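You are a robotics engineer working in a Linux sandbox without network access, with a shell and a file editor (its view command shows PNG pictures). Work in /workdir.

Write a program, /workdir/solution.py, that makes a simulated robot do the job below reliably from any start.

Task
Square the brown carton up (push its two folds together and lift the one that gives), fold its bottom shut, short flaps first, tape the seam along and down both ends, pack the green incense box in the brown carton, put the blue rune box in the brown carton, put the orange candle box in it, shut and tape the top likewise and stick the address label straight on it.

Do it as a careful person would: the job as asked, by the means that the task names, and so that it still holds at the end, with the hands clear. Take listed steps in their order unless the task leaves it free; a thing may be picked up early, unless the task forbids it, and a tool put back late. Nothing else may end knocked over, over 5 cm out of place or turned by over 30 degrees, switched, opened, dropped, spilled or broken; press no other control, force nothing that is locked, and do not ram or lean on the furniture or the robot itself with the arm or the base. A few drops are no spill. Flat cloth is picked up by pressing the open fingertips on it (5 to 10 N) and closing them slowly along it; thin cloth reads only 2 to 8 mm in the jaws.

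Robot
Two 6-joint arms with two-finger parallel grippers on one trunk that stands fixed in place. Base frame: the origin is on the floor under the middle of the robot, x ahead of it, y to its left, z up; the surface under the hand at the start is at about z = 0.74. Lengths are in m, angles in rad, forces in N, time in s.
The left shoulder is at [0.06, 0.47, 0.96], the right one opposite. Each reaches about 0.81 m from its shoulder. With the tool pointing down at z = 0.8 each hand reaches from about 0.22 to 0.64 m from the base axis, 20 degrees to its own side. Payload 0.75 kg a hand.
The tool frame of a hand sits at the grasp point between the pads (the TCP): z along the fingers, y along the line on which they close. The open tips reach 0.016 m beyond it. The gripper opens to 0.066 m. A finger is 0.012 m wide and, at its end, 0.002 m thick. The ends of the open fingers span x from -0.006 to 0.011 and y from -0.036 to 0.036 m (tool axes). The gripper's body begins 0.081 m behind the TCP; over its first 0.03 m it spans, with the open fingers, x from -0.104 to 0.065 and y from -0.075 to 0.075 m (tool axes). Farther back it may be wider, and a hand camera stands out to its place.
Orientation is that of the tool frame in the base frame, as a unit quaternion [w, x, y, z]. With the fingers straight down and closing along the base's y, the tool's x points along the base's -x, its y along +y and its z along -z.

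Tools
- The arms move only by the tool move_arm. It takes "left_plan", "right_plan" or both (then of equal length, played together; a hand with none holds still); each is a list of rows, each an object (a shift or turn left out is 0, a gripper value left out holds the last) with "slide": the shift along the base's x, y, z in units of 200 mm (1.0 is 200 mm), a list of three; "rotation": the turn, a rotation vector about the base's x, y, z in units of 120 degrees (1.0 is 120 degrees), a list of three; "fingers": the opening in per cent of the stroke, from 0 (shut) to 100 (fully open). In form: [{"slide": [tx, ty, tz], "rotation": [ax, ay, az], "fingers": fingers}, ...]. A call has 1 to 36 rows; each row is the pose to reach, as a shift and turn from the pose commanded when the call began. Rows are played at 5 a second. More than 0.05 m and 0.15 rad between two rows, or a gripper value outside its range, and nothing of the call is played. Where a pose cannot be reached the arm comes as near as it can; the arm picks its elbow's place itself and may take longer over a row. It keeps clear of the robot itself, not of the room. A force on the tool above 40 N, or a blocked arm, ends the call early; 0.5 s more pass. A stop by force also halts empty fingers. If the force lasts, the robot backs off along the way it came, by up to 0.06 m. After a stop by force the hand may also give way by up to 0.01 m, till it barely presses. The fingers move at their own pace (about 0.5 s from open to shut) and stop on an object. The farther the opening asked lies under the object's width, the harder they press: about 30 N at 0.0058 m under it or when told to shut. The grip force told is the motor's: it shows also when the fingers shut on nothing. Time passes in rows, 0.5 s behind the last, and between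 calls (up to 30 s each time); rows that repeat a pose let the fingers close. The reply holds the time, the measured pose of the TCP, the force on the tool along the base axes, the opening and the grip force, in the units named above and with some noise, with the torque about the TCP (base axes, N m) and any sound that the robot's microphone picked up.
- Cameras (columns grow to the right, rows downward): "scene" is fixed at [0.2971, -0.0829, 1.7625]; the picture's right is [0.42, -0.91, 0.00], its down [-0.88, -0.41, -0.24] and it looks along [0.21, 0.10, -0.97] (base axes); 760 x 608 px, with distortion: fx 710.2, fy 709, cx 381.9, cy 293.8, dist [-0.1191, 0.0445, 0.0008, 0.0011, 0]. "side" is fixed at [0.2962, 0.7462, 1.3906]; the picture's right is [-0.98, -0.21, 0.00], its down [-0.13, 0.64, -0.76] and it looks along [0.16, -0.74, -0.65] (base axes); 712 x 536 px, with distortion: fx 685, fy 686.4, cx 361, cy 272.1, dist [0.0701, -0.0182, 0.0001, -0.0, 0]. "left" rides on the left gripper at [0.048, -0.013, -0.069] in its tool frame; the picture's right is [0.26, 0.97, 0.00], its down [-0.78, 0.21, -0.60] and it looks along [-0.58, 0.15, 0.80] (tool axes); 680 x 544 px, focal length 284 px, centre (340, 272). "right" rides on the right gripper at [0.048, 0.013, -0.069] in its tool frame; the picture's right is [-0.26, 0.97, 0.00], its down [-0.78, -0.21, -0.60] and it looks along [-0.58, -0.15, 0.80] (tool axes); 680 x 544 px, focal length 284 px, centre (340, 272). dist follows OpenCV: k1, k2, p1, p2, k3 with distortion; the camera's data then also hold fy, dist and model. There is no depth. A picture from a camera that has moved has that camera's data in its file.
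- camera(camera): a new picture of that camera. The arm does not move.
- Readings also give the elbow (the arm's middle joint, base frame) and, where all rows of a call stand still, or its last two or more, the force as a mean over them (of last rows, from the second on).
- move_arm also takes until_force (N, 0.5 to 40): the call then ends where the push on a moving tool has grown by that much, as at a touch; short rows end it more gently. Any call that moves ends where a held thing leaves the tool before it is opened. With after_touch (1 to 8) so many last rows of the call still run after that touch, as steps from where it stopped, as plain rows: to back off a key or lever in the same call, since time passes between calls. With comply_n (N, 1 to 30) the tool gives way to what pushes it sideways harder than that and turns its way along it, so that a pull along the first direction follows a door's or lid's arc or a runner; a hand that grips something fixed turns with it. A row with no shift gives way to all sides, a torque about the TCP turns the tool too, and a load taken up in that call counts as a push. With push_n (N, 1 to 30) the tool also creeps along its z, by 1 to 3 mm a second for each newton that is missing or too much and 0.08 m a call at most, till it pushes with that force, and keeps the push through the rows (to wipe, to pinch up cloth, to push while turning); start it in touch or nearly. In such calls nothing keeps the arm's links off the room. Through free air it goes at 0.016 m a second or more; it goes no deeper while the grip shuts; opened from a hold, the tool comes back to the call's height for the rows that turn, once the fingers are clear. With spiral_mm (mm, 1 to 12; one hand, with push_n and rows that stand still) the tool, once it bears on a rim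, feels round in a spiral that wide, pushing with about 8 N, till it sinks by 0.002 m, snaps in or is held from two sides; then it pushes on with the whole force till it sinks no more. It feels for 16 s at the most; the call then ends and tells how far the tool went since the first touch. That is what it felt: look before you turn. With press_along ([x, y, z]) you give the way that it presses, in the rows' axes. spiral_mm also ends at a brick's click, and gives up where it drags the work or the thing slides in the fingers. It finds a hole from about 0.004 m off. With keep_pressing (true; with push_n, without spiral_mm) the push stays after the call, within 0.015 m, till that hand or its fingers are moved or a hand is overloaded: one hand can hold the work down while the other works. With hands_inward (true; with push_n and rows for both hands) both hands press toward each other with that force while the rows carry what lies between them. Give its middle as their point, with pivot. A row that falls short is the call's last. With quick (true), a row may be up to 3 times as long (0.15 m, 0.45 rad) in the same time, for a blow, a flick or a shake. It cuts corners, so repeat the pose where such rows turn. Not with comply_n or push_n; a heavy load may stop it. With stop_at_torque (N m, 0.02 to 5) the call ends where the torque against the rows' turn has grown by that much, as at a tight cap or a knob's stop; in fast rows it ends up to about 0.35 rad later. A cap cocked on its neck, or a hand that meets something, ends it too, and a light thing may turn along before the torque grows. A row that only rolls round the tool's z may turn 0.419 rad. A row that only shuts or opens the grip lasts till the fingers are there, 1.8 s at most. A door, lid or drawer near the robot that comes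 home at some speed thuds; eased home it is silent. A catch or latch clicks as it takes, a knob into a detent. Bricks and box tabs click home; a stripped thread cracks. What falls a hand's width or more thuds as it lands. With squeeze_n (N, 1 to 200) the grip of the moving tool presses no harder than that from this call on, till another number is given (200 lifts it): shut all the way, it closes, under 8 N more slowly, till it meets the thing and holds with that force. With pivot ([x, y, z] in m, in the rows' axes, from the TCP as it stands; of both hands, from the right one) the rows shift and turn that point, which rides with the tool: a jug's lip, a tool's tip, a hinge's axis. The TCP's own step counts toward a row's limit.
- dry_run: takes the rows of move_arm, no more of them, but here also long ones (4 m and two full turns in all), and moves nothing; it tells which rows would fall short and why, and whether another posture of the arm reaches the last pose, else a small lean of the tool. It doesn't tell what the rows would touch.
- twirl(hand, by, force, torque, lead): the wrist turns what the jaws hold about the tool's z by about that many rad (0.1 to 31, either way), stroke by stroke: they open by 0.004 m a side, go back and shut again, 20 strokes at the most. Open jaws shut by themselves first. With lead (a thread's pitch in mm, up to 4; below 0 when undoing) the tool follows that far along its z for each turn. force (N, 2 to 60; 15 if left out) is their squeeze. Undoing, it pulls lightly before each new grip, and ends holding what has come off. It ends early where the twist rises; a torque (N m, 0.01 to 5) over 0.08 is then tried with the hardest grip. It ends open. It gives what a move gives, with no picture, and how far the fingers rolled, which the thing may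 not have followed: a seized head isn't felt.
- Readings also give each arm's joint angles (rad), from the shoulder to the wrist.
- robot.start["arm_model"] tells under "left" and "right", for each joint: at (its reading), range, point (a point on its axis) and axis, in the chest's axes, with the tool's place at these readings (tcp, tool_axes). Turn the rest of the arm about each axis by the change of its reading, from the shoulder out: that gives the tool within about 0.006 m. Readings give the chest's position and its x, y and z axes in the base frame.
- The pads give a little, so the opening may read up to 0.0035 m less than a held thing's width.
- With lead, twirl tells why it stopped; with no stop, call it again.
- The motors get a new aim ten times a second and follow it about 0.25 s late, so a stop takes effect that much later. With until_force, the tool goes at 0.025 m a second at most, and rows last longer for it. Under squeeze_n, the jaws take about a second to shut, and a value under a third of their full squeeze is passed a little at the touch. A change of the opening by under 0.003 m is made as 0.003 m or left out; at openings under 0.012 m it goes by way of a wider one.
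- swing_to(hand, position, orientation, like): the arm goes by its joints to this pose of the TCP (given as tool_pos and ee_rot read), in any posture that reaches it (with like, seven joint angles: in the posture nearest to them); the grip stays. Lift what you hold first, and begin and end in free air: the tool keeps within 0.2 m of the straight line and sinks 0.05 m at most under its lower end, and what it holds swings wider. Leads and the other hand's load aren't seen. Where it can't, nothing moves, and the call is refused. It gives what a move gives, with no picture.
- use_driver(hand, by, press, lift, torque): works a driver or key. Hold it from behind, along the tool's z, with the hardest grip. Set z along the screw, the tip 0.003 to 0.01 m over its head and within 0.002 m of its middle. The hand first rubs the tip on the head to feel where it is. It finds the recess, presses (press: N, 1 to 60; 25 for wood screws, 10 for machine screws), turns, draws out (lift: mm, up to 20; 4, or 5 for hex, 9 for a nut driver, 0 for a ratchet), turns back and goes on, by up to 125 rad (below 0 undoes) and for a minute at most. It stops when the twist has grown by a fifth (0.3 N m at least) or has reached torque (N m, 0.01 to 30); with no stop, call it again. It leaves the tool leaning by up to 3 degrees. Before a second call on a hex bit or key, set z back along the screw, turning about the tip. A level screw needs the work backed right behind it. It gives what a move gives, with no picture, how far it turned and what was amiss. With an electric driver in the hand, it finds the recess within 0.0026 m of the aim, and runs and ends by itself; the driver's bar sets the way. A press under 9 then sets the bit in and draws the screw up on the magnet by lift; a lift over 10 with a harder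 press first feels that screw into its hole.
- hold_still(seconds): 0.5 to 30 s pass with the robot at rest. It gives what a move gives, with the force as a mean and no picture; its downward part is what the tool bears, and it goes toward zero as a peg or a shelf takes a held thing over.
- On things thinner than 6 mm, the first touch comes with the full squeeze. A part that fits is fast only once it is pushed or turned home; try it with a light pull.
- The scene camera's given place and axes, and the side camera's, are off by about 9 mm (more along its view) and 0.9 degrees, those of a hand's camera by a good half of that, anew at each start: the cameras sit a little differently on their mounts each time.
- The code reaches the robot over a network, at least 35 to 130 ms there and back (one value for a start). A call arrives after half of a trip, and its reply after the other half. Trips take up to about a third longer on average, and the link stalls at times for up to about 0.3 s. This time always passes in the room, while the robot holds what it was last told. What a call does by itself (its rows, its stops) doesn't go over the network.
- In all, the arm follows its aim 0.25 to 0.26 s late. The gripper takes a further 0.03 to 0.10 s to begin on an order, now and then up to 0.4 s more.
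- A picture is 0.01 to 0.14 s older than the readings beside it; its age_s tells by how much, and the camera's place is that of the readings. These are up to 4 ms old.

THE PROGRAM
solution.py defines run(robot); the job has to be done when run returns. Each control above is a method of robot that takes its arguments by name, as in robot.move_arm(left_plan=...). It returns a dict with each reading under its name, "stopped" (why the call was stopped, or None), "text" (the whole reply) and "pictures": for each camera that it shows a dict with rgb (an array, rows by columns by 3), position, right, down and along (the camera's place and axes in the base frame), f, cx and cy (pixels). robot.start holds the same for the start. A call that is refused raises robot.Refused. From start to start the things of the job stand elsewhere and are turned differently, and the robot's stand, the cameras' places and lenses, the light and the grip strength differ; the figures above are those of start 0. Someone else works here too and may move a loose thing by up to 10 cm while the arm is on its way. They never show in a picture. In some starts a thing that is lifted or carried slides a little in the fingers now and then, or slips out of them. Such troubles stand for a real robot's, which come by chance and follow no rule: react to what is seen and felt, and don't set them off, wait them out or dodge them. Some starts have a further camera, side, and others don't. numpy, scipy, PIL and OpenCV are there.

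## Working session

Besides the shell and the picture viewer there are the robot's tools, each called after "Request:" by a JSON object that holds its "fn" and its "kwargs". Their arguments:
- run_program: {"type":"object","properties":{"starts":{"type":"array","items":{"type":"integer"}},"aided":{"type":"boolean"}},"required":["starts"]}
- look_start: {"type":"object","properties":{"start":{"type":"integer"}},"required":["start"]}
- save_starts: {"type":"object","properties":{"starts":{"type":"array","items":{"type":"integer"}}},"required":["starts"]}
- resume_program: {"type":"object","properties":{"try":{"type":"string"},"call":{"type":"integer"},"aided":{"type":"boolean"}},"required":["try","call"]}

Start 0 reads:
time: 0.0
left_tool_pos: [0.3233, 0.1439, 1.0399]
left_ee_rot: [-0.007, 0.001, 1.0, 0.009]
left_wrist_force: [0.0, -0.2, 0.0]
left_wrist_torque: [-0.02, -0.01, 0.01]
left_gripper_width: 0.066
left_finger_force: 0.0
left_joint angles: [0.89, 0.22, 0.0, 1.351, 0.002, 1.593, 0.887]
left_elbow: [0.138, 0.374, 1.2401]
right_tool_pos: [0.334, -0.1118, 1.0113]
right_ee_rot: [-0.007, -0.004, 1.0, -0.008]
right_wrist_force: [-0.4, -0.4, -0.3]
right_wrist_torque: [-0.02, -0.01, -0.01]
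right_gripper_width: 0.066
right_finger_force: 0.1
right_joint angles: [0.918, 0.337, 0.0, 1.274, 0.002, 1.552, 0.909]
right_elbow: [0.1549, -0.347, 1.223]
chest position: [0.0001, 0.0001, 0.9599]
chest axes: [[1.0, 0.0, 0.0], [0.0, 1.0, 0.0], [0.0, 0.0, 1.0]]
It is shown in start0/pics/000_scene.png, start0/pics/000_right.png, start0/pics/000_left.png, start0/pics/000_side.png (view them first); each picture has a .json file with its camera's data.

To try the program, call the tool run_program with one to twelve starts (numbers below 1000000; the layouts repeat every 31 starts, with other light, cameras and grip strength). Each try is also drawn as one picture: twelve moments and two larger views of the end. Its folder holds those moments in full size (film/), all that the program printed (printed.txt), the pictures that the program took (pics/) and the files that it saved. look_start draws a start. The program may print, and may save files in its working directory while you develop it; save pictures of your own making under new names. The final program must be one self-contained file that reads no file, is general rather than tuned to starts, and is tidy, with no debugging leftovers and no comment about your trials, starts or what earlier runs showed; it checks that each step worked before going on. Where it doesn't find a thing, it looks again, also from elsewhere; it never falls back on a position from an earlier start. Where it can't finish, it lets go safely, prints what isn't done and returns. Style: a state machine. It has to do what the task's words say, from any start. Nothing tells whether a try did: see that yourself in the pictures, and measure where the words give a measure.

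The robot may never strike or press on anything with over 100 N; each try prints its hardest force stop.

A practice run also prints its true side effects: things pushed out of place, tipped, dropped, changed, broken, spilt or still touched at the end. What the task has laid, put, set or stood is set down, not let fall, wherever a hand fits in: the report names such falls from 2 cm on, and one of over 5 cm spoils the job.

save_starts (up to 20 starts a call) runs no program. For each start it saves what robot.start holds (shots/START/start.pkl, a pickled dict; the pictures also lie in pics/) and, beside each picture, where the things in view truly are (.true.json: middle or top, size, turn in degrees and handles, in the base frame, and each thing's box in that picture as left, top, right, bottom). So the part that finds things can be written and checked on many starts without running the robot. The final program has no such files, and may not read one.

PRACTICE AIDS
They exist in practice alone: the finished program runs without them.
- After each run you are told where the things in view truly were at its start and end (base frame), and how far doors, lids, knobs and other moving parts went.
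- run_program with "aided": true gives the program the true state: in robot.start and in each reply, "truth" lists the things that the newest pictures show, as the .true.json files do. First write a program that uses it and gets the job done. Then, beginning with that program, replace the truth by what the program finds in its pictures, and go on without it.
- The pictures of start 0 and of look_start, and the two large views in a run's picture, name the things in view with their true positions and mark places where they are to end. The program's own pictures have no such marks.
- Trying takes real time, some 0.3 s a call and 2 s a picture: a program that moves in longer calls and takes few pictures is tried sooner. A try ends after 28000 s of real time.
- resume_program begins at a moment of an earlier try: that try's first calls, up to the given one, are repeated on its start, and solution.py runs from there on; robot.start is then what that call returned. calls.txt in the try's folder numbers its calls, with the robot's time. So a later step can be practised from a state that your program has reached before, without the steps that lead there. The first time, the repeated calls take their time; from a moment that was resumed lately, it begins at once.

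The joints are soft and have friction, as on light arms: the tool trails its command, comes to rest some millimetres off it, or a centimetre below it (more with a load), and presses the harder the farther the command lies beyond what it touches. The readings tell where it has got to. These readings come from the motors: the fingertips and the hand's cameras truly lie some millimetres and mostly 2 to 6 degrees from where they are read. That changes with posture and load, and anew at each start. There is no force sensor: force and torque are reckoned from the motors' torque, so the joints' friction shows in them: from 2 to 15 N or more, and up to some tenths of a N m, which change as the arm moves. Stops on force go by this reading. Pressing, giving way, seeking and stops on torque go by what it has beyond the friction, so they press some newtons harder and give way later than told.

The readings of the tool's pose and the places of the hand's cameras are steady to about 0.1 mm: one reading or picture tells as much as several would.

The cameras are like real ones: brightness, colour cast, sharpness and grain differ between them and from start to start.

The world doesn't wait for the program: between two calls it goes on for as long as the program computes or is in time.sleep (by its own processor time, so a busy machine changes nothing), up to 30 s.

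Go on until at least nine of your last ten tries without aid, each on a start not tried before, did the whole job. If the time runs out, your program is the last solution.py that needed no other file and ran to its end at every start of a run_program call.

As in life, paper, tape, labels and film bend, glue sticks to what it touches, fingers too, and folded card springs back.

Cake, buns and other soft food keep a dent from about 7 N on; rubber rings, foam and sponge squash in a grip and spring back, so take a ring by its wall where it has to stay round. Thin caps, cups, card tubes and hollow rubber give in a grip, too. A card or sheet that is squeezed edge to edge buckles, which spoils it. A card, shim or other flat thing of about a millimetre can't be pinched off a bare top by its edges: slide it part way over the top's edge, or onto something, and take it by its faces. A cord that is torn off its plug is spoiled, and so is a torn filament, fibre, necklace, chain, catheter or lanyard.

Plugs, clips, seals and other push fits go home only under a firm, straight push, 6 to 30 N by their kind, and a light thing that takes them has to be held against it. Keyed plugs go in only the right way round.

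```bash
cd /workdir; ls -laR . | head -50; nproc; free -g; python3 -c "import sys, numpy, scipy, cv2, PIL; print(sys.version, numpy.__version__, scipy.__version__, cv2.__version__, PIL.__version__)"; pip list 2>/dev/null
```

```text
.:
total 16
drwxr-xr-x  4 agent agent 4096 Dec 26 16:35 .
drwxr-xr-x 22 root  root  4096 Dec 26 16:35 ..
drwxr-xr-x  2 agent agent 4096 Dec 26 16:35 pics
drwxr-xr-x  3 agent agent 4096 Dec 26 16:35 start0

./pics:
total 8
drwxr-xr-x 2 agent agent 4096 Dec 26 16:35 .
drwxr-xr-x 4 agent agent 4096 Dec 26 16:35 ..

./start0:
total 12
drwxr-xr-x 3 agent agent 4096 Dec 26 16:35 .
drwxr-xr-x 4 agent agent 4096 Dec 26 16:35 ..
drwxr-xr-x 2 agent agent 4096 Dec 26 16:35 pics

./start0/pics:
total 2184
drwxr-xr-x 2 agent agent   4096 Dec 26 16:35 .
drwxr-xr-x 3 agent agent   4096 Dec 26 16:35 ..
-rw-r--r-- 1 agent agent    198 Jan  1  1970 000_left.json
-rw-r--r-- 1 agent agent 542874 Jan  1  1970 000_left.png
-rw-r--r-- 1 agent agent    201 Jan  1  1970 000_right.json
-rw-r--r-- 1 agent agent 513047 Jan  1  1970 000_right.png
-rw-r--r-- 1 agent agent    277 Jan  1  1970 000_scene.json
-rw-r--r-- 1 agent agent 647712 Jan  1  1970 000_scene.png
-rw-r--r-- 1 agent agent    275 Jan  1  1970 000_side.json
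-rw-r--r-- 1 agent agent 496572 Jan  1  1970 000_side.png
2
               total        used        free      shared  buff/cache   available
Mem:               3           0           3           0           0           3
Swap:              0           0           0
3.13.15 (main, Aug  5 2026, 12:25:43) [GCC 15.3.0] 2.3.5 1.16.1 4.12.0 12.3.0
```

View /workdir/start0/pics/000_scene.png

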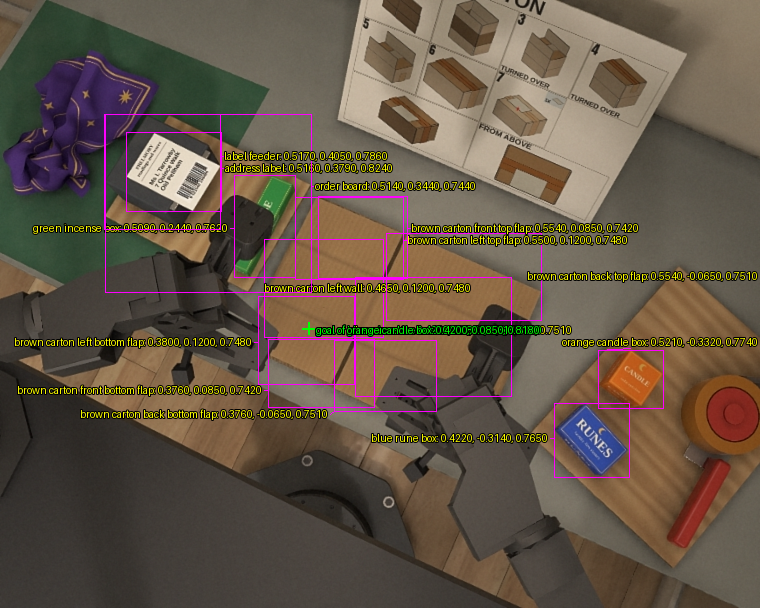

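View /workdir/start0/pics/000_side.png

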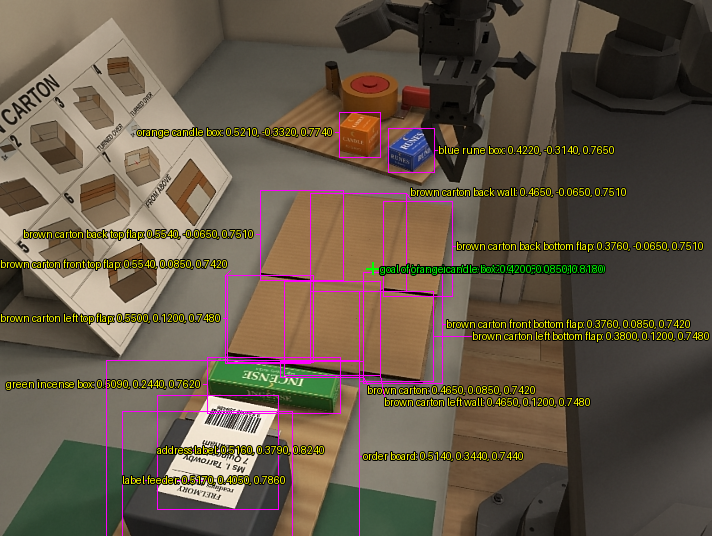

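View /workdir/start0/pics/000_left.png

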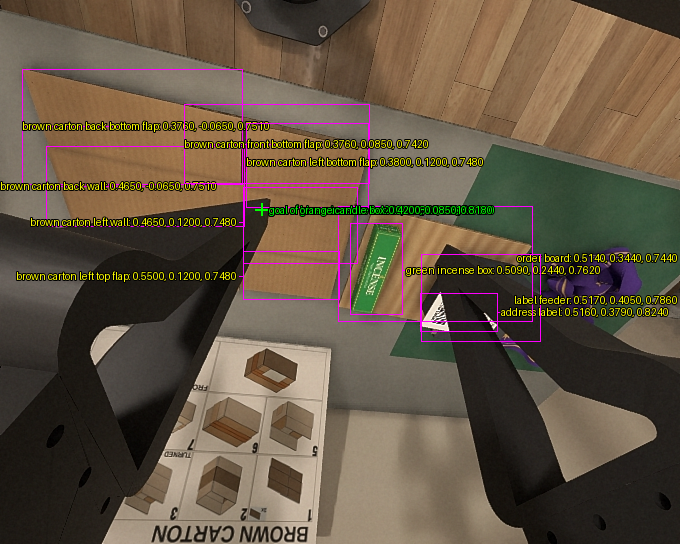

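View /workdir/start0/pics/000_right.png

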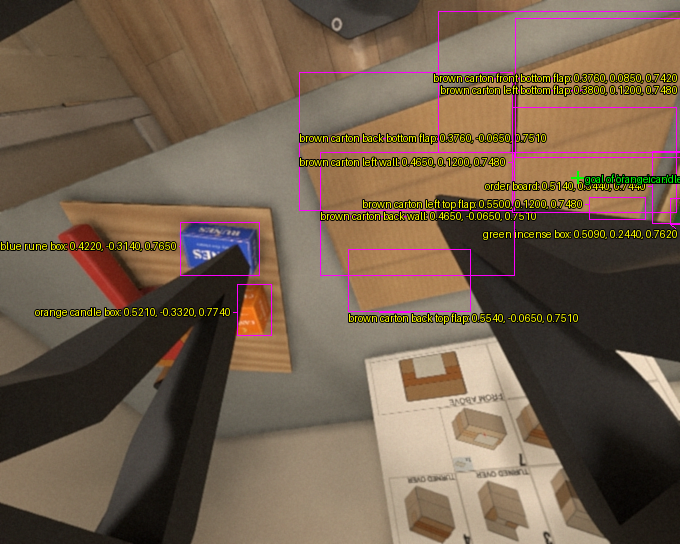

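Request:
{"fn": "save_starts", "kwargs": {"starts": [0,1,2,3,4,5,6,7,8,9,10,11,12,13,14,15,16,17,18,19]}}

```text
shots/0: start.pkl, pics/000_scene.true.json, pics/000_right.true.json, pics/000_left.true.json, pics/000_side.true.json
shots/1: start.pkl, pics/000_scene.true.json, pics/000_right.true.json, pics/000_left.true.json, pics/000_side.true.json
shots/2: start.pkl, pics/000_scene.true.json, pics/000_right.true.json, pics/000_left.true.json, pics/000_side.true.json
shots/3: start.pkl, pics/000_scene.true.json, pics/000_right.true.json, pics/000_left.true.json, pics/000_side.true.json
shots/4: start.pkl, pics/000_scene.true.json, pics/000_right.true.json, pics/000_left.true.json, pics/000_side.true.json
shots/5: start.pkl, pics/000_scene.true.json, pics/000_right.true.json, pics/000_left.true.json, pics/000_side.true.json
shots/6: start.pkl, pics/000_scene.true.json, pics/000_right.true.json, pics/000_left.true.json, pics/000_side.true.json
shots/7: start.pkl, pics/000_scene.true.json, pics/000_right.true.json, pics/000_left.true.json, pics/000_side.true.json
shots/8: start.pkl, pics/000_scene.true.json, pics/000_right.true.json, pics/000_left.true.json, pics/000_side.true.json
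shots/9: start.pkl, pics/000_scene.true.json, pics/000_right.true.json, pics/000_left.true.json, pics/000_side.true.json
shots/10: start.pkl, pics/000_scene.true.json, pics/000_right.true.json, pics/000_left.true.json, pics/000_side.true.json
shots/11: start.pkl, pics/000_scene.true.json, pics/000_right.true.json, pics/000_left.true.json, pics/000_side.true.json
shots/12: start.pkl, pics/000_scene.true.json, pics/000_right.true.json, pics/000_left.true.json, pics/000_side.true.json
shots/13: start.pkl, pics/000_scene.true.json, pics/000_right.true.json, pics/000_left.true.json, pics/000_side.true.json
shots/14: start.pkl, pics/000_scene.true.json, pics/000_right.true.json, pics/000_left.true.json, pics/000_side.true.json
shots/15: start.pkl, pics/000_scene.true.json, pics/000_right.true.json, pics/000_left.true.json, pics/000_side.true.json
shots/16: start.pkl, pics/000_scene.true.json, pics/000_right.true.json, pics/000_left.true.json, pics/000_side.true.json
shots/17: start.pkl, pics/000_scene.true.json, pics/000_right.true.json, pics/000_left.true.json, pics/000_side.true.json
shots/18: start.pkl, pics/000_scene.true.json, pics/000_right.true.json, pics/000_left.true.json, pics/000_side.true.json
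shots/19: start.pkl, pics/000_scene.true.json, pics/000_right.true.json, pics/000_left.true.json, pics/000_side.true.json
```

```bash
cd /workdir; cat start0/pics/*.json; ls -R . | head -60
```

```text
{"position": [0.2766, 0.1308, 1.1084], "right": [-0.2533, 0.9672, 0.0189], "down": [0.7836, 0.1937, 0.5903], "along": [0.5673, 0.1643, -0.8069], "f": 283.6, "cx": 340.0, "cy": 272.0, "age_s": 0.021}{"position": [0.2877, -0.0976, 1.0811], "right": [0.2495, 0.9682, -0.0196], "down": [0.7841, -0.1901, 0.5909], "along": [0.5683, -0.1628, -0.8065], "f": 283.6, "cx": 340.0, "cy": 272.0, "age_s": 0.033}{"position": [0.2971, -0.0829, 1.7625], "right": [0.4249, -0.9052, 0.0], "down": [-0.8794, -0.4128, -0.2373], "along": [0.2148, 0.1008, -0.9714], "f": 710.2, "cx": 381.9, "cy": 293.8, "fy": 709.0, "dist": [-0.1191, 0.0445, 0.0008, 0.0011, 0], "model": "radial", "age_s": 0.108}{"position": [0.2962, 0.7462, 1.3906], "right": [-0.9787, -0.2051, 0.0], "down": [-0.1339, 0.6388, -0.7577], "along": [0.1554, -0.7416, -0.6526], "f": 685.0, "cx": 361.0, "cy": 272.1, "fy": 686.4, "dist": [0.0701, -0.0182, 0.0001, -0.0, 0], "model": "radial", "age_s": 0.085}.:
pics
shots
start0

./pics:

./shots:
0
1
10
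11
12
13
14
15
16
17
18
19
2
3
4
5
6
7
8
9

./shots/0:
pics
start.pkl

./shots/0/pics:
000_left.json
000_left.png
000_left.true.json
000_right.json
000_right.png
000_right.true.json
000_scene.json
000_scene.png
000_scene.true.json
000_side.json
000_side.png
000_side.true.json

./shots/1:
pics
start.pkl

./shots/1/pics:
000_left.json
000_left.png
000_left.true.json
000_right.json
000_right.png
000_right.true.json
000_scene.json
000_scene.png
```

Request:
{"fn": "save_starts", "kwargs": {"starts": [20,21,22,23,24,25,26,27,28,29,30]}}

```text
shots/20: start.pkl, pics/000_scene.true.json, pics/000_right.true.json, pics/000_left.true.json, pics/000_side.true.json
shots/21: start.pkl, pics/000_scene.true.json, pics/000_right.true.json, pics/000_left.true.json, pics/000_side.true.json
shots/22: start.pkl, pics/000_scene.true.json, pics/000_right.true.json, pics/000_left.true.json, pics/000_side.true.json
shots/23: start.pkl, pics/000_scene.true.json, pics/000_right.true.json, pics/000_left.true.json, pics/000_side.true.json
shots/24: start.pkl, pics/000_scene.true.json, pics/000_right.true.json, pics/000_left.true.json, pics/000_side.true.json
shots/25: start.pkl, pics/000_scene.true.json, pics/000_right.true.json, pics/000_left.true.json, pics/000_side.true.json
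shots/26: start.pkl, pics/000_scene.true.json, pics/000_right.true.json, pics/000_left.true.json, pics/000_side.true.json
shots/27: start.pkl, pics/000_scene.true.json, pics/000_right.true.json, pics/000_left.true.json, pics/000_side.true.json
shots/28: start.pkl, pics/000_scene.true.json, pics/000_right.true.json, pics/000_left.true.json, pics/000_side.true.json
shots/29: start.pkl, pics/000_scene.true.json, pics/000_right.true.json, pics/000_left.true.json, pics/000_side.true.json
shots/30: start.pkl, pics/000_scene.true.json, pics/000_right.true.json, pics/000_left.true.json, pics/000_side.true.json
```

```bash
cd /workdir; for c in scene side left right; do echo $c; cat shots/0/pics/000_$c.true.json; echo; done; python3 -c "
import pickle
d=pickle.load(open('shots/0/start.pkl','rb'))
for k,v in d.items():
    if k=='pictures':
        for c,p in v.items(): print(c,{a:(b if a!='rgb' else b.shape) for a,b in p.items()})
    else: print(k,':',v)
"
```

```text
scene
{"time_s": 0.0, "things": [{"name": "brown carton", "centre": [0.465, 0.085, 0.742], "size": [0.22, 0.101, 0.004], "yaw": -90.0, "tilt": 0, "foot_top_z": [0.74, 0.743]}, {"name": "green incense box", "centre": [0.509, 0.244, 0.762], "size": [0.15, 0.036, 0.026], "yaw": 0.0, "tilt": 0, "foot_top_z": [0.749, 0.775], "box": [234, 175, 295, 277]}, {"name": "brown carton inside", "top": [0.42, 0.085, 0.818], "size": [0.208, 0.138], "yaw": -90.0}, {"name": "blue rune box", "centre": [0.422, -0.314, 0.765], "size": [0.085, 0.052, 0.032], "yaw": -114.0, "tilt": 0, "foot_top_z": [0.749, 0.781], "box": [554, 403, 629, 477]}, {"name": "orange candle box", "centre": [0.521, -0.332, 0.774], "size": [0.055, 0.055, 0.05], "yaw": -103.0, "tilt": 0, "foot_top_z": [0.749, 0.799], "box": [598, 350, 663, 408]}, {"name": "address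 label", "centre": [0.516, 0.379, 0.824], "size": [0.076, 0.114, 0.0], "yaw": -3.0, "tilt": 0, "foot_top_z": [0.823, 0.825], "box": [126, 132, 221, 211]}, {"name": "brown carton back bottom flap", "centre": [0.376, -0.065, 0.751], "handles": [[0.346, -0.101, 0.751]], "moves": "turns", "axis": [0.0, -1.0, 0.0], "pivot": [0.414, -0.065, 0.751], "now": 0.0, "shut_open": [90.0, 0.0], "box": [334, 340, 436, 411]}, {"name": "brown carton back wall", "centre": [0.465, -0.065, 0.751], "moves": "turns", "axis": [-1.0, 0.0, 0.0], "pivot": [0.465, -0.175, 0.749], "now": 178.0, "shut_open": [90.0, 0.0], "box": [355, 277, 511, 396]}, {"name": "brown carton left bottom flap", "centre": [0.38, 0.12, 0.748], "handles": [[0.35, 0.096, 0.749]], "moves": "turns", "axis": [0.0, -1.0, 0.03], "pivot": [0.418, 0.12, 0.748], "now": 0.0, "shut_open": [90.0, 0.0], "box": [258, 296, 354, 384]}, {"name": "brown carton front bottom flap", "centre": [0.376, 0.085, 0.742], "handles": [[0.346, 0.121, 0.742]], "moves": "turns", "axis": [0.0, 1.0, 0.0], "pivot": [0.414, 0.085, 0.742], "now": 0.0, "shut_open": [90.0, 0.0], "box": [268, 339, 374, 407]}, {"name": "brown carton left wall", "centre": [0.465, 0.12, 0.748], "moves": "turns", "axis": [-1.0, 0.0, 0.0], "pivot": [0.465, 0.045, 0.749], "now": 2.0, "shut_open": [90.0, 0.0], "box": [264, 239, 383, 337]}, {"name": "brown carton back top flap", "centre": [0.554, -0.065, 0.751], "handles": [[0.584, -0.065, 0.751]], "moves": "turns", "axis": [0.0, 1.0, 0.0], "pivot": [0.516, -0.065, 0.751], "now": 0.0, "shut_open": [90.0, 0.0], "box": [386, 233, 541, 320]}, {"name": "brown carton left top flap", "centre": [0.55, 0.12, 0.748], "handles": [[0.58, 0.12, 0.748]], "moves": "turns", "axis": [0.0, 1.0, -0.03], "pivot": [0.512, 0.12, 0.748], "now": 0.0, "shut_open":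 [90.0, 0.0], "box": [295, 197, 403, 279]}, {"name": "brown carton front top flap", "centre": [0.554, 0.085, 0.742], "handles": [[0.584, 0.085, 0.742]], "moves": "turns", "axis": [0.0, -1.0, 0.0], "pivot": [0.516, 0.085, 0.742], "now": 0.0, "shut_open": [90.0, 0.0], "box": [318, 196, 407, 278]}, {"name": "order board", "centre": [0.514, 0.344, 0.744], "size": [0.19, 0.26, 0.009], "yaw": -3.0, "tilt": 0, "foot_top_z": [0.74, 0.749], "box": [105, 114, 311, 292]}, {"name": "label feeder", "centre": [0.517, 0.405, 0.786], "size": [0.12, 0.118, 0.075], "yaw": -3.0, "tilt": 0, "foot_top_z": [0.749, 0.824], "box": [104, 114, 220, 229]}]}
side
{"time_s": 0.0, "things": [{"name": "brown carton", "centre": [0.465, 0.085, 0.742], "size": [0.22, 0.101, 0.004], "yaw": -90.0, "tilt": 0, "foot_top_z": [0.74, 0.743], "box": [280, 361, 363, 377]}, {"name": "green incense box", "centre": [0.509, 0.244, 0.762], "size": [0.15, 0.036, 0.026], "yaw": 0.0, "tilt": 0, "foot_top_z": [0.749, 0.775], "box": [207, 357, 340, 413]}, {"name": "brown carton inside", "top": [0.42, 0.085, 0.818], "size": [0.208, 0.138], "yaw": -90.0}, {"name": "blue rune box", "centre": [0.422, -0.314, 0.765], "size": [0.085, 0.052, 0.032], "yaw": -114.0, "tilt": 0, "foot_top_z": [0.749, 0.781], "box": [388, 128, 434, 172]}, {"name": "orange candle box", "centre": [0.521, -0.332, 0.774], "size": [0.055, 0.055, 0.05], "yaw": -103.0, "tilt": 0, "foot_top_z": [0.749, 0.799], "box": [339, 112, 380, 157]}, {"name": "address label", "centre": [0.516, 0.379, 0.824], "size": [0.076, 0.114, 0.0], "yaw": -3.0, "tilt": 0, "foot_top_z": [0.823, 0.825], "box": [157, 395, 278, 509]}, {"name": "brown carton back bottom flap", "centre": [0.376, -0.065, 0.751], "handles": [[0.346, -0.101, 0.751]], "moves": "turns", "axis": [0.0, -1.0, 0.0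], "pivot": [0.414, -0.065, 0.751], "now": 0.0, "shut_open": [90.0, 0.0], "box": [383, 201, 452, 296]}, {"name": "brown carton back wall", "centre": [0.465, -0.065, 0.751], "moves": "turns", "axis": [-1.0, 0.0, 0.0], "pivot": [0.465, -0.175, 0.749], "now": 178.0, "shut_open": [90.0, 0.0], "box": [310, 193, 406, 291]}, {"name": "brown carton left bottom flap", "centre": [0.38, 0.12, 0.748], "handles": [[0.35, 0.096, 0.749]], "moves": "turns", "axis": [0.0, -1.0, 0.03], "pivot": [0.418, 0.12, 0.748], "now": 0.0, "shut_open": [90.0, 0.0], "box": [359, 291, 433, 381]}, {"name": "brown carton front bottom flap", "centre": [0.376, 0.085, 0.742], "handles": [[0.346, 0.121, 0.742]], "moves": "turns", "axis": [0.0, 1.0, 0.0], "pivot": [0.414, 0.085, 0.742], "now": 0.0, "shut_open": [90.0, 0.0], "box": [363, 272, 442, 383]}, {"name": "brown carton left wall", "centre": [0.465, 0.12, 0.748], "moves": "turns", "axis": [-1.0, 0.0, 0.0], "pivot": [0.465, 0.045, 0.749], "now": 2.0, "shut_open": [90.0, 0.0], "box": [284, 281, 380, 375]}, {"name": "brown carton back top flap", "centre": [0.554, -0.065, 0.751], "handles": [[0.584, -0.065, 0.751]], "moves": "turns", "axis": [0.0, 1.0, 0.0], "pivot": [0.516, -0.065, 0.751], "now": 0.0, "shut_open": [90.0, 0.0], "box": [260, 190, 343, 280]}, {"name": "brown carton left top flap", "centre": [0.55, 0.12, 0.748], "handles": [[0.58, 0.12, 0.748]], "moves": "turns", "axis": [0.0, 1.0, -0.03], "pivot": [0.512, 0.12, 0.748], "now": 0.0, "shut_open": [90.0, 0.0], "box": [227, 275, 313, 362]}, {"name": "brown carton front top flap", "centre": [0.554, 0.085, 0.742], "handles": [[0.584, 0.085, 0.742]], "moves": "turns", "axis": [0.0, -1.0, 0.0], "pivot": [0.516, 0.085, 0.742], "now": 0.0, "shut_open": [90.0, 0.0], "box": [225, 275, 310, 363]}, {"name":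 "order board", "centre": [0.514, 0.344, 0.744], "size": [0.19, 0.26, 0.009], "yaw": -3.0, "tilt": 0, "foot_top_z": [0.74, 0.749], "box": [106, 360, 359, 548]}, {"name": "label feeder", "centre": [0.517, 0.405, 0.786], "size": [0.12, 0.118, 0.075], "yaw": -3.0, "tilt": 0, "foot_top_z": [0.749, 0.824], "box": [122, 411, 292, 547]}]}
left
{"time_s": 0.0, "things": [{"name": "brown carton", "centre": [0.465, 0.085, 0.742], "size": [0.22, 0.101, 0.004], "yaw": -90.0, "tilt": 0, "foot_top_z": [0.74, 0.743]}, {"name": "green incense box", "centre": [0.509, 0.244, 0.762], "size": [0.15, 0.036, 0.026], "yaw": 0.0, "tilt": 0, "foot_top_z": [0.749, 0.775], "box": [350, 223, 402, 314]}, {"name": "brown carton inside", "top": [0.42, 0.085, 0.818], "size": [0.208, 0.138], "yaw": -90.0}, {"name": "blue rune box", "centre": [0.422, -0.314, 0.765], "size": [0.085, 0.052, 0.032], "yaw": -114.0, "tilt": 0, "foot_top_z": [0.749, 0.781]}, {"name": "orange candle box", "centre": [0.521, -0.332, 0.774], "size": [0.055, 0.055, 0.05], "yaw": -103.0, "tilt": 0, "foot_top_z": [0.749, 0.799]}, {"name": "address label", "centre": [0.516, 0.379, 0.824], "size": [0.076, 0.114, 0.0], "yaw": -3.0, "tilt": 0, "foot_top_z": [0.823, 0.825], "box": [420, 293, 497, 331]}, {"name": "brown carton back bottom flap", "centre": [0.376, -0.065, 0.751], "handles": [[0.346, -0.101, 0.751]], "moves": "turns", "axis": [0.0, -1.0, 0.0], "pivot": [0.414, -0.065, 0.751], "now": 0.0, "shut_open": [90.0, 0.0], "box": [22, 69, 242, 184]}, {"name": "brown carton back wall", "centre": [0.465, -0.065, 0.751], "moves": "turns", "axis": [-1.0, 0.0, 0.0], "pivot": [0.465, -0.175, 0.749], "now": 178.0, "shut_open": [90.0, 0.0], "box": [46, 146, 244, 226]}, {"name": "brown carton left bottom flap", "centre": [0.38, 0.12, 0.748], "handles":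 [[0.35, 0.096, 0.749]], "moves": "turns", "axis": [0.0, -1.0, 0.03], "pivot": [0.418, 0.12, 0.748], "now": 0.0, "shut_open": [90.0, 0.0], "box": [246, 123, 368, 207]}, {"name": "brown carton front bottom flap", "centre": [0.376, 0.085, 0.742], "handles": [[0.346, 0.121, 0.742]], "moves": "turns", "axis": [0.0, 1.0, 0.0], "pivot": [0.414, 0.085, 0.742], "now": 0.0, "shut_open": [90.0, 0.0], "box": [184, 104, 369, 183]}, {"name": "brown carton left wall", "centre": [0.465, 0.12, 0.748], "moves": "turns", "axis": [-1.0, 0.0, 0.0], "pivot": [0.465, 0.045, 0.749], "now": 2.0, "shut_open": [90.0, 0.0], "box": [243, 187, 357, 263]}, {"name": "brown carton back top flap", "centre": [0.554, -0.065, 0.751], "handles": [[0.584, -0.065, 0.751]], "moves": "turns", "axis": [0.0, 1.0, 0.0], "pivot": [0.516, -0.065, 0.751], "now": 0.0, "shut_open": [90.0, 0.0]}, {"name": "brown carton left top flap", "centre": [0.55, 0.12, 0.748], "handles": [[0.58, 0.12, 0.748]], "moves": "turns", "axis": [0.0, 1.0, -0.03], "pivot": [0.512, 0.12, 0.748], "now": 0.0, "shut_open": [90.0, 0.0], "box": [243, 251, 339, 299]}, {"name": "brown carton front top flap", "centre": [0.554, 0.085, 0.742], "handles": [[0.584, 0.085, 0.742]], "moves": "turns", "axis": [0.0, -1.0, 0.0], "pivot": [0.516, 0.085, 0.742], "now": 0.0, "shut_open": [90.0, 0.0]}, {"name": "order board", "centre": [0.514, 0.344, 0.744], "size": [0.19, 0.26, 0.009], "yaw": -3.0, "tilt": 0, "foot_top_z": [0.74, 0.749], "box": [338, 206, 532, 321]}, {"name": "label feeder", "centre": [0.517, 0.405, 0.786], "size": [0.12, 0.118, 0.075], "yaw": -3.0, "tilt": 0, "foot_top_z": [0.749, 0.824], "box": [421, 254, 540, 341]}]}
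right
{"time_s": 0.0, "things": [{"name": "brown carton", "centre": [0.465, 0.085, 0.742], "size": [0.22, 0.101, 0.004], "yaw": -90.0, "tilt": 0, "foot_top_z": [0.74, 0.743]}, {"name": "green incense box", "centre": [0.509, 0.244, 0.762], "size": [0.15, 0.036, 0.026], "yaw": 0.0, "tilt": 0, "foot_top_z": [0.749, 0.775], "box": [670, 198, 680, 224]}, {"name": "brown carton inside", "top": [0.42, 0.085, 0.818], "size": [0.208, 0.138], "yaw": -90.0}, {"name": "blue rune box", "centre": [0.422, -0.314, 0.765], "size": [0.085, 0.052, 0.032], "yaw": -114.0, "tilt": 0, "foot_top_z": [0.749, 0.781], "box": [180, 222, 259, 275]}, {"name": "orange candle box", "centre": [0.521, -0.332, 0.774], "size": [0.055, 0.055, 0.05], "yaw": -103.0, "tilt": 0, "foot_top_z": [0.749, 0.799], "box": [237, 284, 271, 335]}, {"name": "address label", "centre": [0.516, 0.379, 0.824], "size": [0.076, 0.114, 0.0], "yaw": -3.0, "tilt": 0, "foot_top_z": [0.823, 0.825]}, {"name": "brown carton back bottom flap", "centre": [0.376, -0.065, 0.751], "handles": [[0.346, -0.101, 0.751]], "moves": "turns", "axis": [0.0, -1.0, 0.0], "pivot": [0.414, -0.065, 0.751], "now": 0.0, "shut_open": [90.0, 0.0], "box": [299, 72, 512, 210]}, {"name": "brown carton back wall", "centre": [0.465, -0.065, 0.751], "moves": "turns", "axis": [-1.0, 0.0, 0.0], "pivot": [0.465, -0.175, 0.749], "now": 178.0, "shut_open": [90.0, 0.0], "box": [320, 152, 514, 275]}, {"name": "brown carton left bottom flap", "centre": [0.38, 0.12, 0.748], "handles": [[0.35, 0.096, 0.749]], "moves": "turns", "axis": [0.0, -1.0, 0.03], "pivot": [0.418, 0.12, 0.748], "now": 0.0, "shut_open": [90.0, 0.0], "box": [515, 18, 680, 157]}, {"name": "brown carton front bottom flap", "centre": [0.376, 0.085, 0.742], "handles": [[0.346, 0.121, 0.742]], "moves": "turns",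 "axis": [0.0, 1.0, 0.0], "pivot": [0.414, 0.085, 0.742], "now": 0.0, "shut_open": [90.0, 0.0], "box": [438, 11, 680, 152]}, {"name": "brown carton left wall", "centre": [0.465, 0.12, 0.748], "moves": "turns", "axis": [-1.0, 0.0, 0.0], "pivot": [0.465, 0.045, 0.749], "now": 2.0, "shut_open": [90.0, 0.0], "box": [512, 107, 676, 212]}, {"name": "brown carton back top flap", "centre": [0.554, -0.065, 0.751], "handles": [[0.584, -0.065, 0.751]], "moves": "turns", "axis": [0.0, 1.0, 0.0], "pivot": [0.516, -0.065, 0.751], "now": 0.0, "shut_open": [90.0, 0.0], "box": [348, 249, 470, 311]}, {"name": "brown carton left top flap", "centre": [0.55, 0.12, 0.748], "handles": [[0.58, 0.12, 0.748]], "moves": "turns", "axis": [0.0, 1.0, -0.03], "pivot": [0.512, 0.12, 0.748], "now": 0.0, "shut_open": [90.0, 0.0], "box": [589, 197, 645, 219]}, {"name": "brown carton front top flap", "centre": [0.554, 0.085, 0.742], "handles": [[0.584, 0.085, 0.742]], "moves": "turns", "axis": [0.0, -1.0, 0.0], "pivot": [0.516, 0.085, 0.742], "now": 0.0, "shut_open": [90.0, 0.0]}, {"name": "order board", "centre": [0.514, 0.344, 0.744], "size": [0.19, 0.26, 0.009], "yaw": -3.0, "tilt": 0, "foot_top_z": [0.74, 0.749], "box": [652, 151, 680, 223]}, {"name": "label feeder", "centre": [0.517, 0.405, 0.786], "size": [0.12, 0.118, 0.075], "yaw": -3.0, "tilt": 0, "foot_top_z": [0.749, 0.824]}]}
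stopped : None
text : time: 0.0
left_tool_pos: [0.3233, 0.1439, 1.0399]
left_ee_rot: [-0.007, 0.001, 1.0, 0.009]
left_wrist_force: [0.0, -0.2, 0.0]
left_wrist_torque: [-0.02, -0.01, 0.01]
left_gripper_width: 0.066
left_finger_force: 0.0
left_joint angles: [0.89, 0.22, 0.0, 1.351, 0.002, 1.593, 0.887]
left_elbow: [0.138, 0.374, 1.2401]
right_tool_pos: [0.334, -0.1118, 1.0113]
right_ee_rot: [-0.007, -0.004, 1.0, -0.008]
right_wrist_force: [-0.4, -0.4, -0.3]
right_wrist_torque: [-0.02, -0.01, -0.01]
right_gripper_width: 0.066
right_finger_force: 0.1
right_joint angles: [0.918, 0.337, 0.0, 1.274, 0.002, 1.552, 0.909]
right_elbow: [0.1549, -0.347, 1.223]
chest position: [0.0001, 0.0001, 0.9599]
chest axes: [[1.0, 0.0, 0.0], [0.0, 1.0, 0.0], [0.0, 0.0, 1.0]]
time : 0.0
left_tool_pos : [0.3233, 0.1439, 1.0399]
left_ee_rot : [-0.007, 0.001, 1.0, 0.009]
left_wrist_force : [0.0, -0.2, 0.0]
left_wrist_torque : [-0.02, -0.01, 0.01]
left_gripper_width : 0.066
left_finger_force : 0.0
left_joint angles : [0.89, 0.22, 0.0, 1.351, 0.002, 1.593, 0.887]
left_elbow : [0.138, 0.374, 1.2401]
right_tool_pos : [0.334, -0.1118, 1.0113]
right_ee_rot : [-0.007, -0.004, 1.0, -0.008]
right_wrist_force : [-0.4, -0.4, -0.3]
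right_wrist_torque : [-0.02, -0.01, -0.01]
right_gripper_width : 0.066
right_finger_force : 0.1
right_joint angles : [0.918, 0.337, 0.0, 1.274, 0.002, 1.552, 0.909]
right_elbow : [0.1549, -0.347, 1.223]
chest position : [0.0001, 0.0001, 0.9599]
chest axes : [[1.0, 0.0, 0.0], [0.0, 1.0, 0.0], [0.0, 0.0, 1.0]]
scene {'position': array([ 0.2971, -0.0829,  1.7625]), 'right': array([ 0.4249, -0.9052,  0.    ]), 'down': array([-0.8794, -0.4128, -0.2373]), 'along': array([ 0.2148,  0.1008, -0.9714]), 'f': 710.2, 'cx': 381.9, 'cy': 293.8, 'fy': 709.0, 'dist': array([-0.1191,  0.0445,  0.0008,  0.0011,  0.    ]), 'model': 'radial', 'age_s': 0.108, 'rgb': (608, 760, 3)}
right {'position': array([ 0.2877, -0.0976,  1.0811]), 'right': array([ 0.2495,  0.9682, -0.0196]), 'down': array([ 0.7841, -0.1901,  0.5909]), 'along': array([ 0.5683, -0.1628, -0.8065]), 'f': 283.6, 'cx': 340.0, 'cy': 272.0, 'age_s': 0.033, 'rgb': (544, 680, 3)}
left {'position': array([0.2766, 0.1308, 1.1084]), 'right': array([-0.2533,  0.9672,  0.0189]), 'down': array([0.7836, 0.1937, 0.5903]), 'along': array([ 0.5673,  0.1643, -0.8069]), 'f': 283.6, 'cx': 340.0, 'cy': 272.0, 'age_s': 0.021, 'rgb': (544, 680, 3)}
side {'position': array([0.2962, 0.7462, 1.3906]), 'right': array([-0.9787, -0.2051,  0.    ]), 'down': array([-0.1339,  0.6388, -0.7577]), 'along': array([ 0.1554, -0.7416, -0.6526]), 'f': 685.0, 'cx': 361.0, 'cy': 272.1, 'fy': 686.4, 'dist': array([ 0.0701, -0.0182,  0.0001, -0.    ,  0.    ]), 'model': 'radial', 'age_s': 0.085, 'rgb': (536, 712, 3)}
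arm_model : {'left': {'at': [0.89064, 0.22009, 0.0, 1.35088, 0.00105, 1.59296, 0.88733], 'range': [[-3.05433, 3.05433], [-1.81514, 1.22173], [0.0, 0.0], [0.03491, 3.10669], [-3.05433, 3.05433], [-1.8326, 2.19911], [-3.05433, 3.05433]], 'point': [[0.06, 0.47, -0.048], [0.06, 0.47, 0.0], [0.06, 0.47, 0.0], [0.1377, 0.3739, 0.2798], [0.2635, 0.2184, 0.2797], [0.3264, 0.1406, 0.2797], [0.3249, 0.1424, 0.175]], 'axis': [[0.0, 0.0, -1.0], [0.7775, 0.6289, 0.0], [0.0, 0.0, 0.0], [0.7775, 0.6289, 0.0], [-0.6289, 0.7775, 0.0002], [0.7775, 0.6289, -0.001], [0.0148, -0.0168, 0.9997]], 'slides': [False, False, False, False, False, False, False], 'tcp': [0.3235, 0.144, 0.08], 'tool_axes': [[-0.9999, 0.0025, 0.0141], [0.0028, 0.9999, 0.0167], [-0.0141, 0.0168, -0.9998]]}, 'right': {'at': [0.91717, 0.33737, 0.0, 1.27479, 0.00105, 1.55125, 0.90967], 'range': [[-3.05433, 3.05433], [-1.81514, 1.22173], [0.0, 0.0], [0.03491, 3.10669], [-3.05433, 3.05433], [-1.8326, 2.19911], [-3.05433, 3.05433]], 'point': [[0.06, -0.47, -0.0481], [0.06, -0.47, 0.0], [0.06, -0.47, 0.0], [0.1545, -0.3466, 0.2634], [0.276, -0.1879, 0.2551], [0.3368, -0.1086, 0.251], [0.3353, -0.1103, 0.1463]], 'axis': [[0.0, 0.0, 1.0], [-0.7939, 0.608, 0.0], [0.0, 0.0, 0.0], [-0.7939, 0.608, 0.0], [0.6075, 0.7932, -0.0412], [-0.7939, 0.6081, 0.0011], [-0.0141, -0.0166, -0.9998]], 'slides': [False, False, False, False, False, False, False], 'tcp': [0.334, -0.1119, 0.0513], 'tool_axes': [[-0.9999, -0.0066, 0.0134], [-0.0068, 0.9998, -0.0165], [-0.0133, -0.0166, -0.9998]]}}
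```

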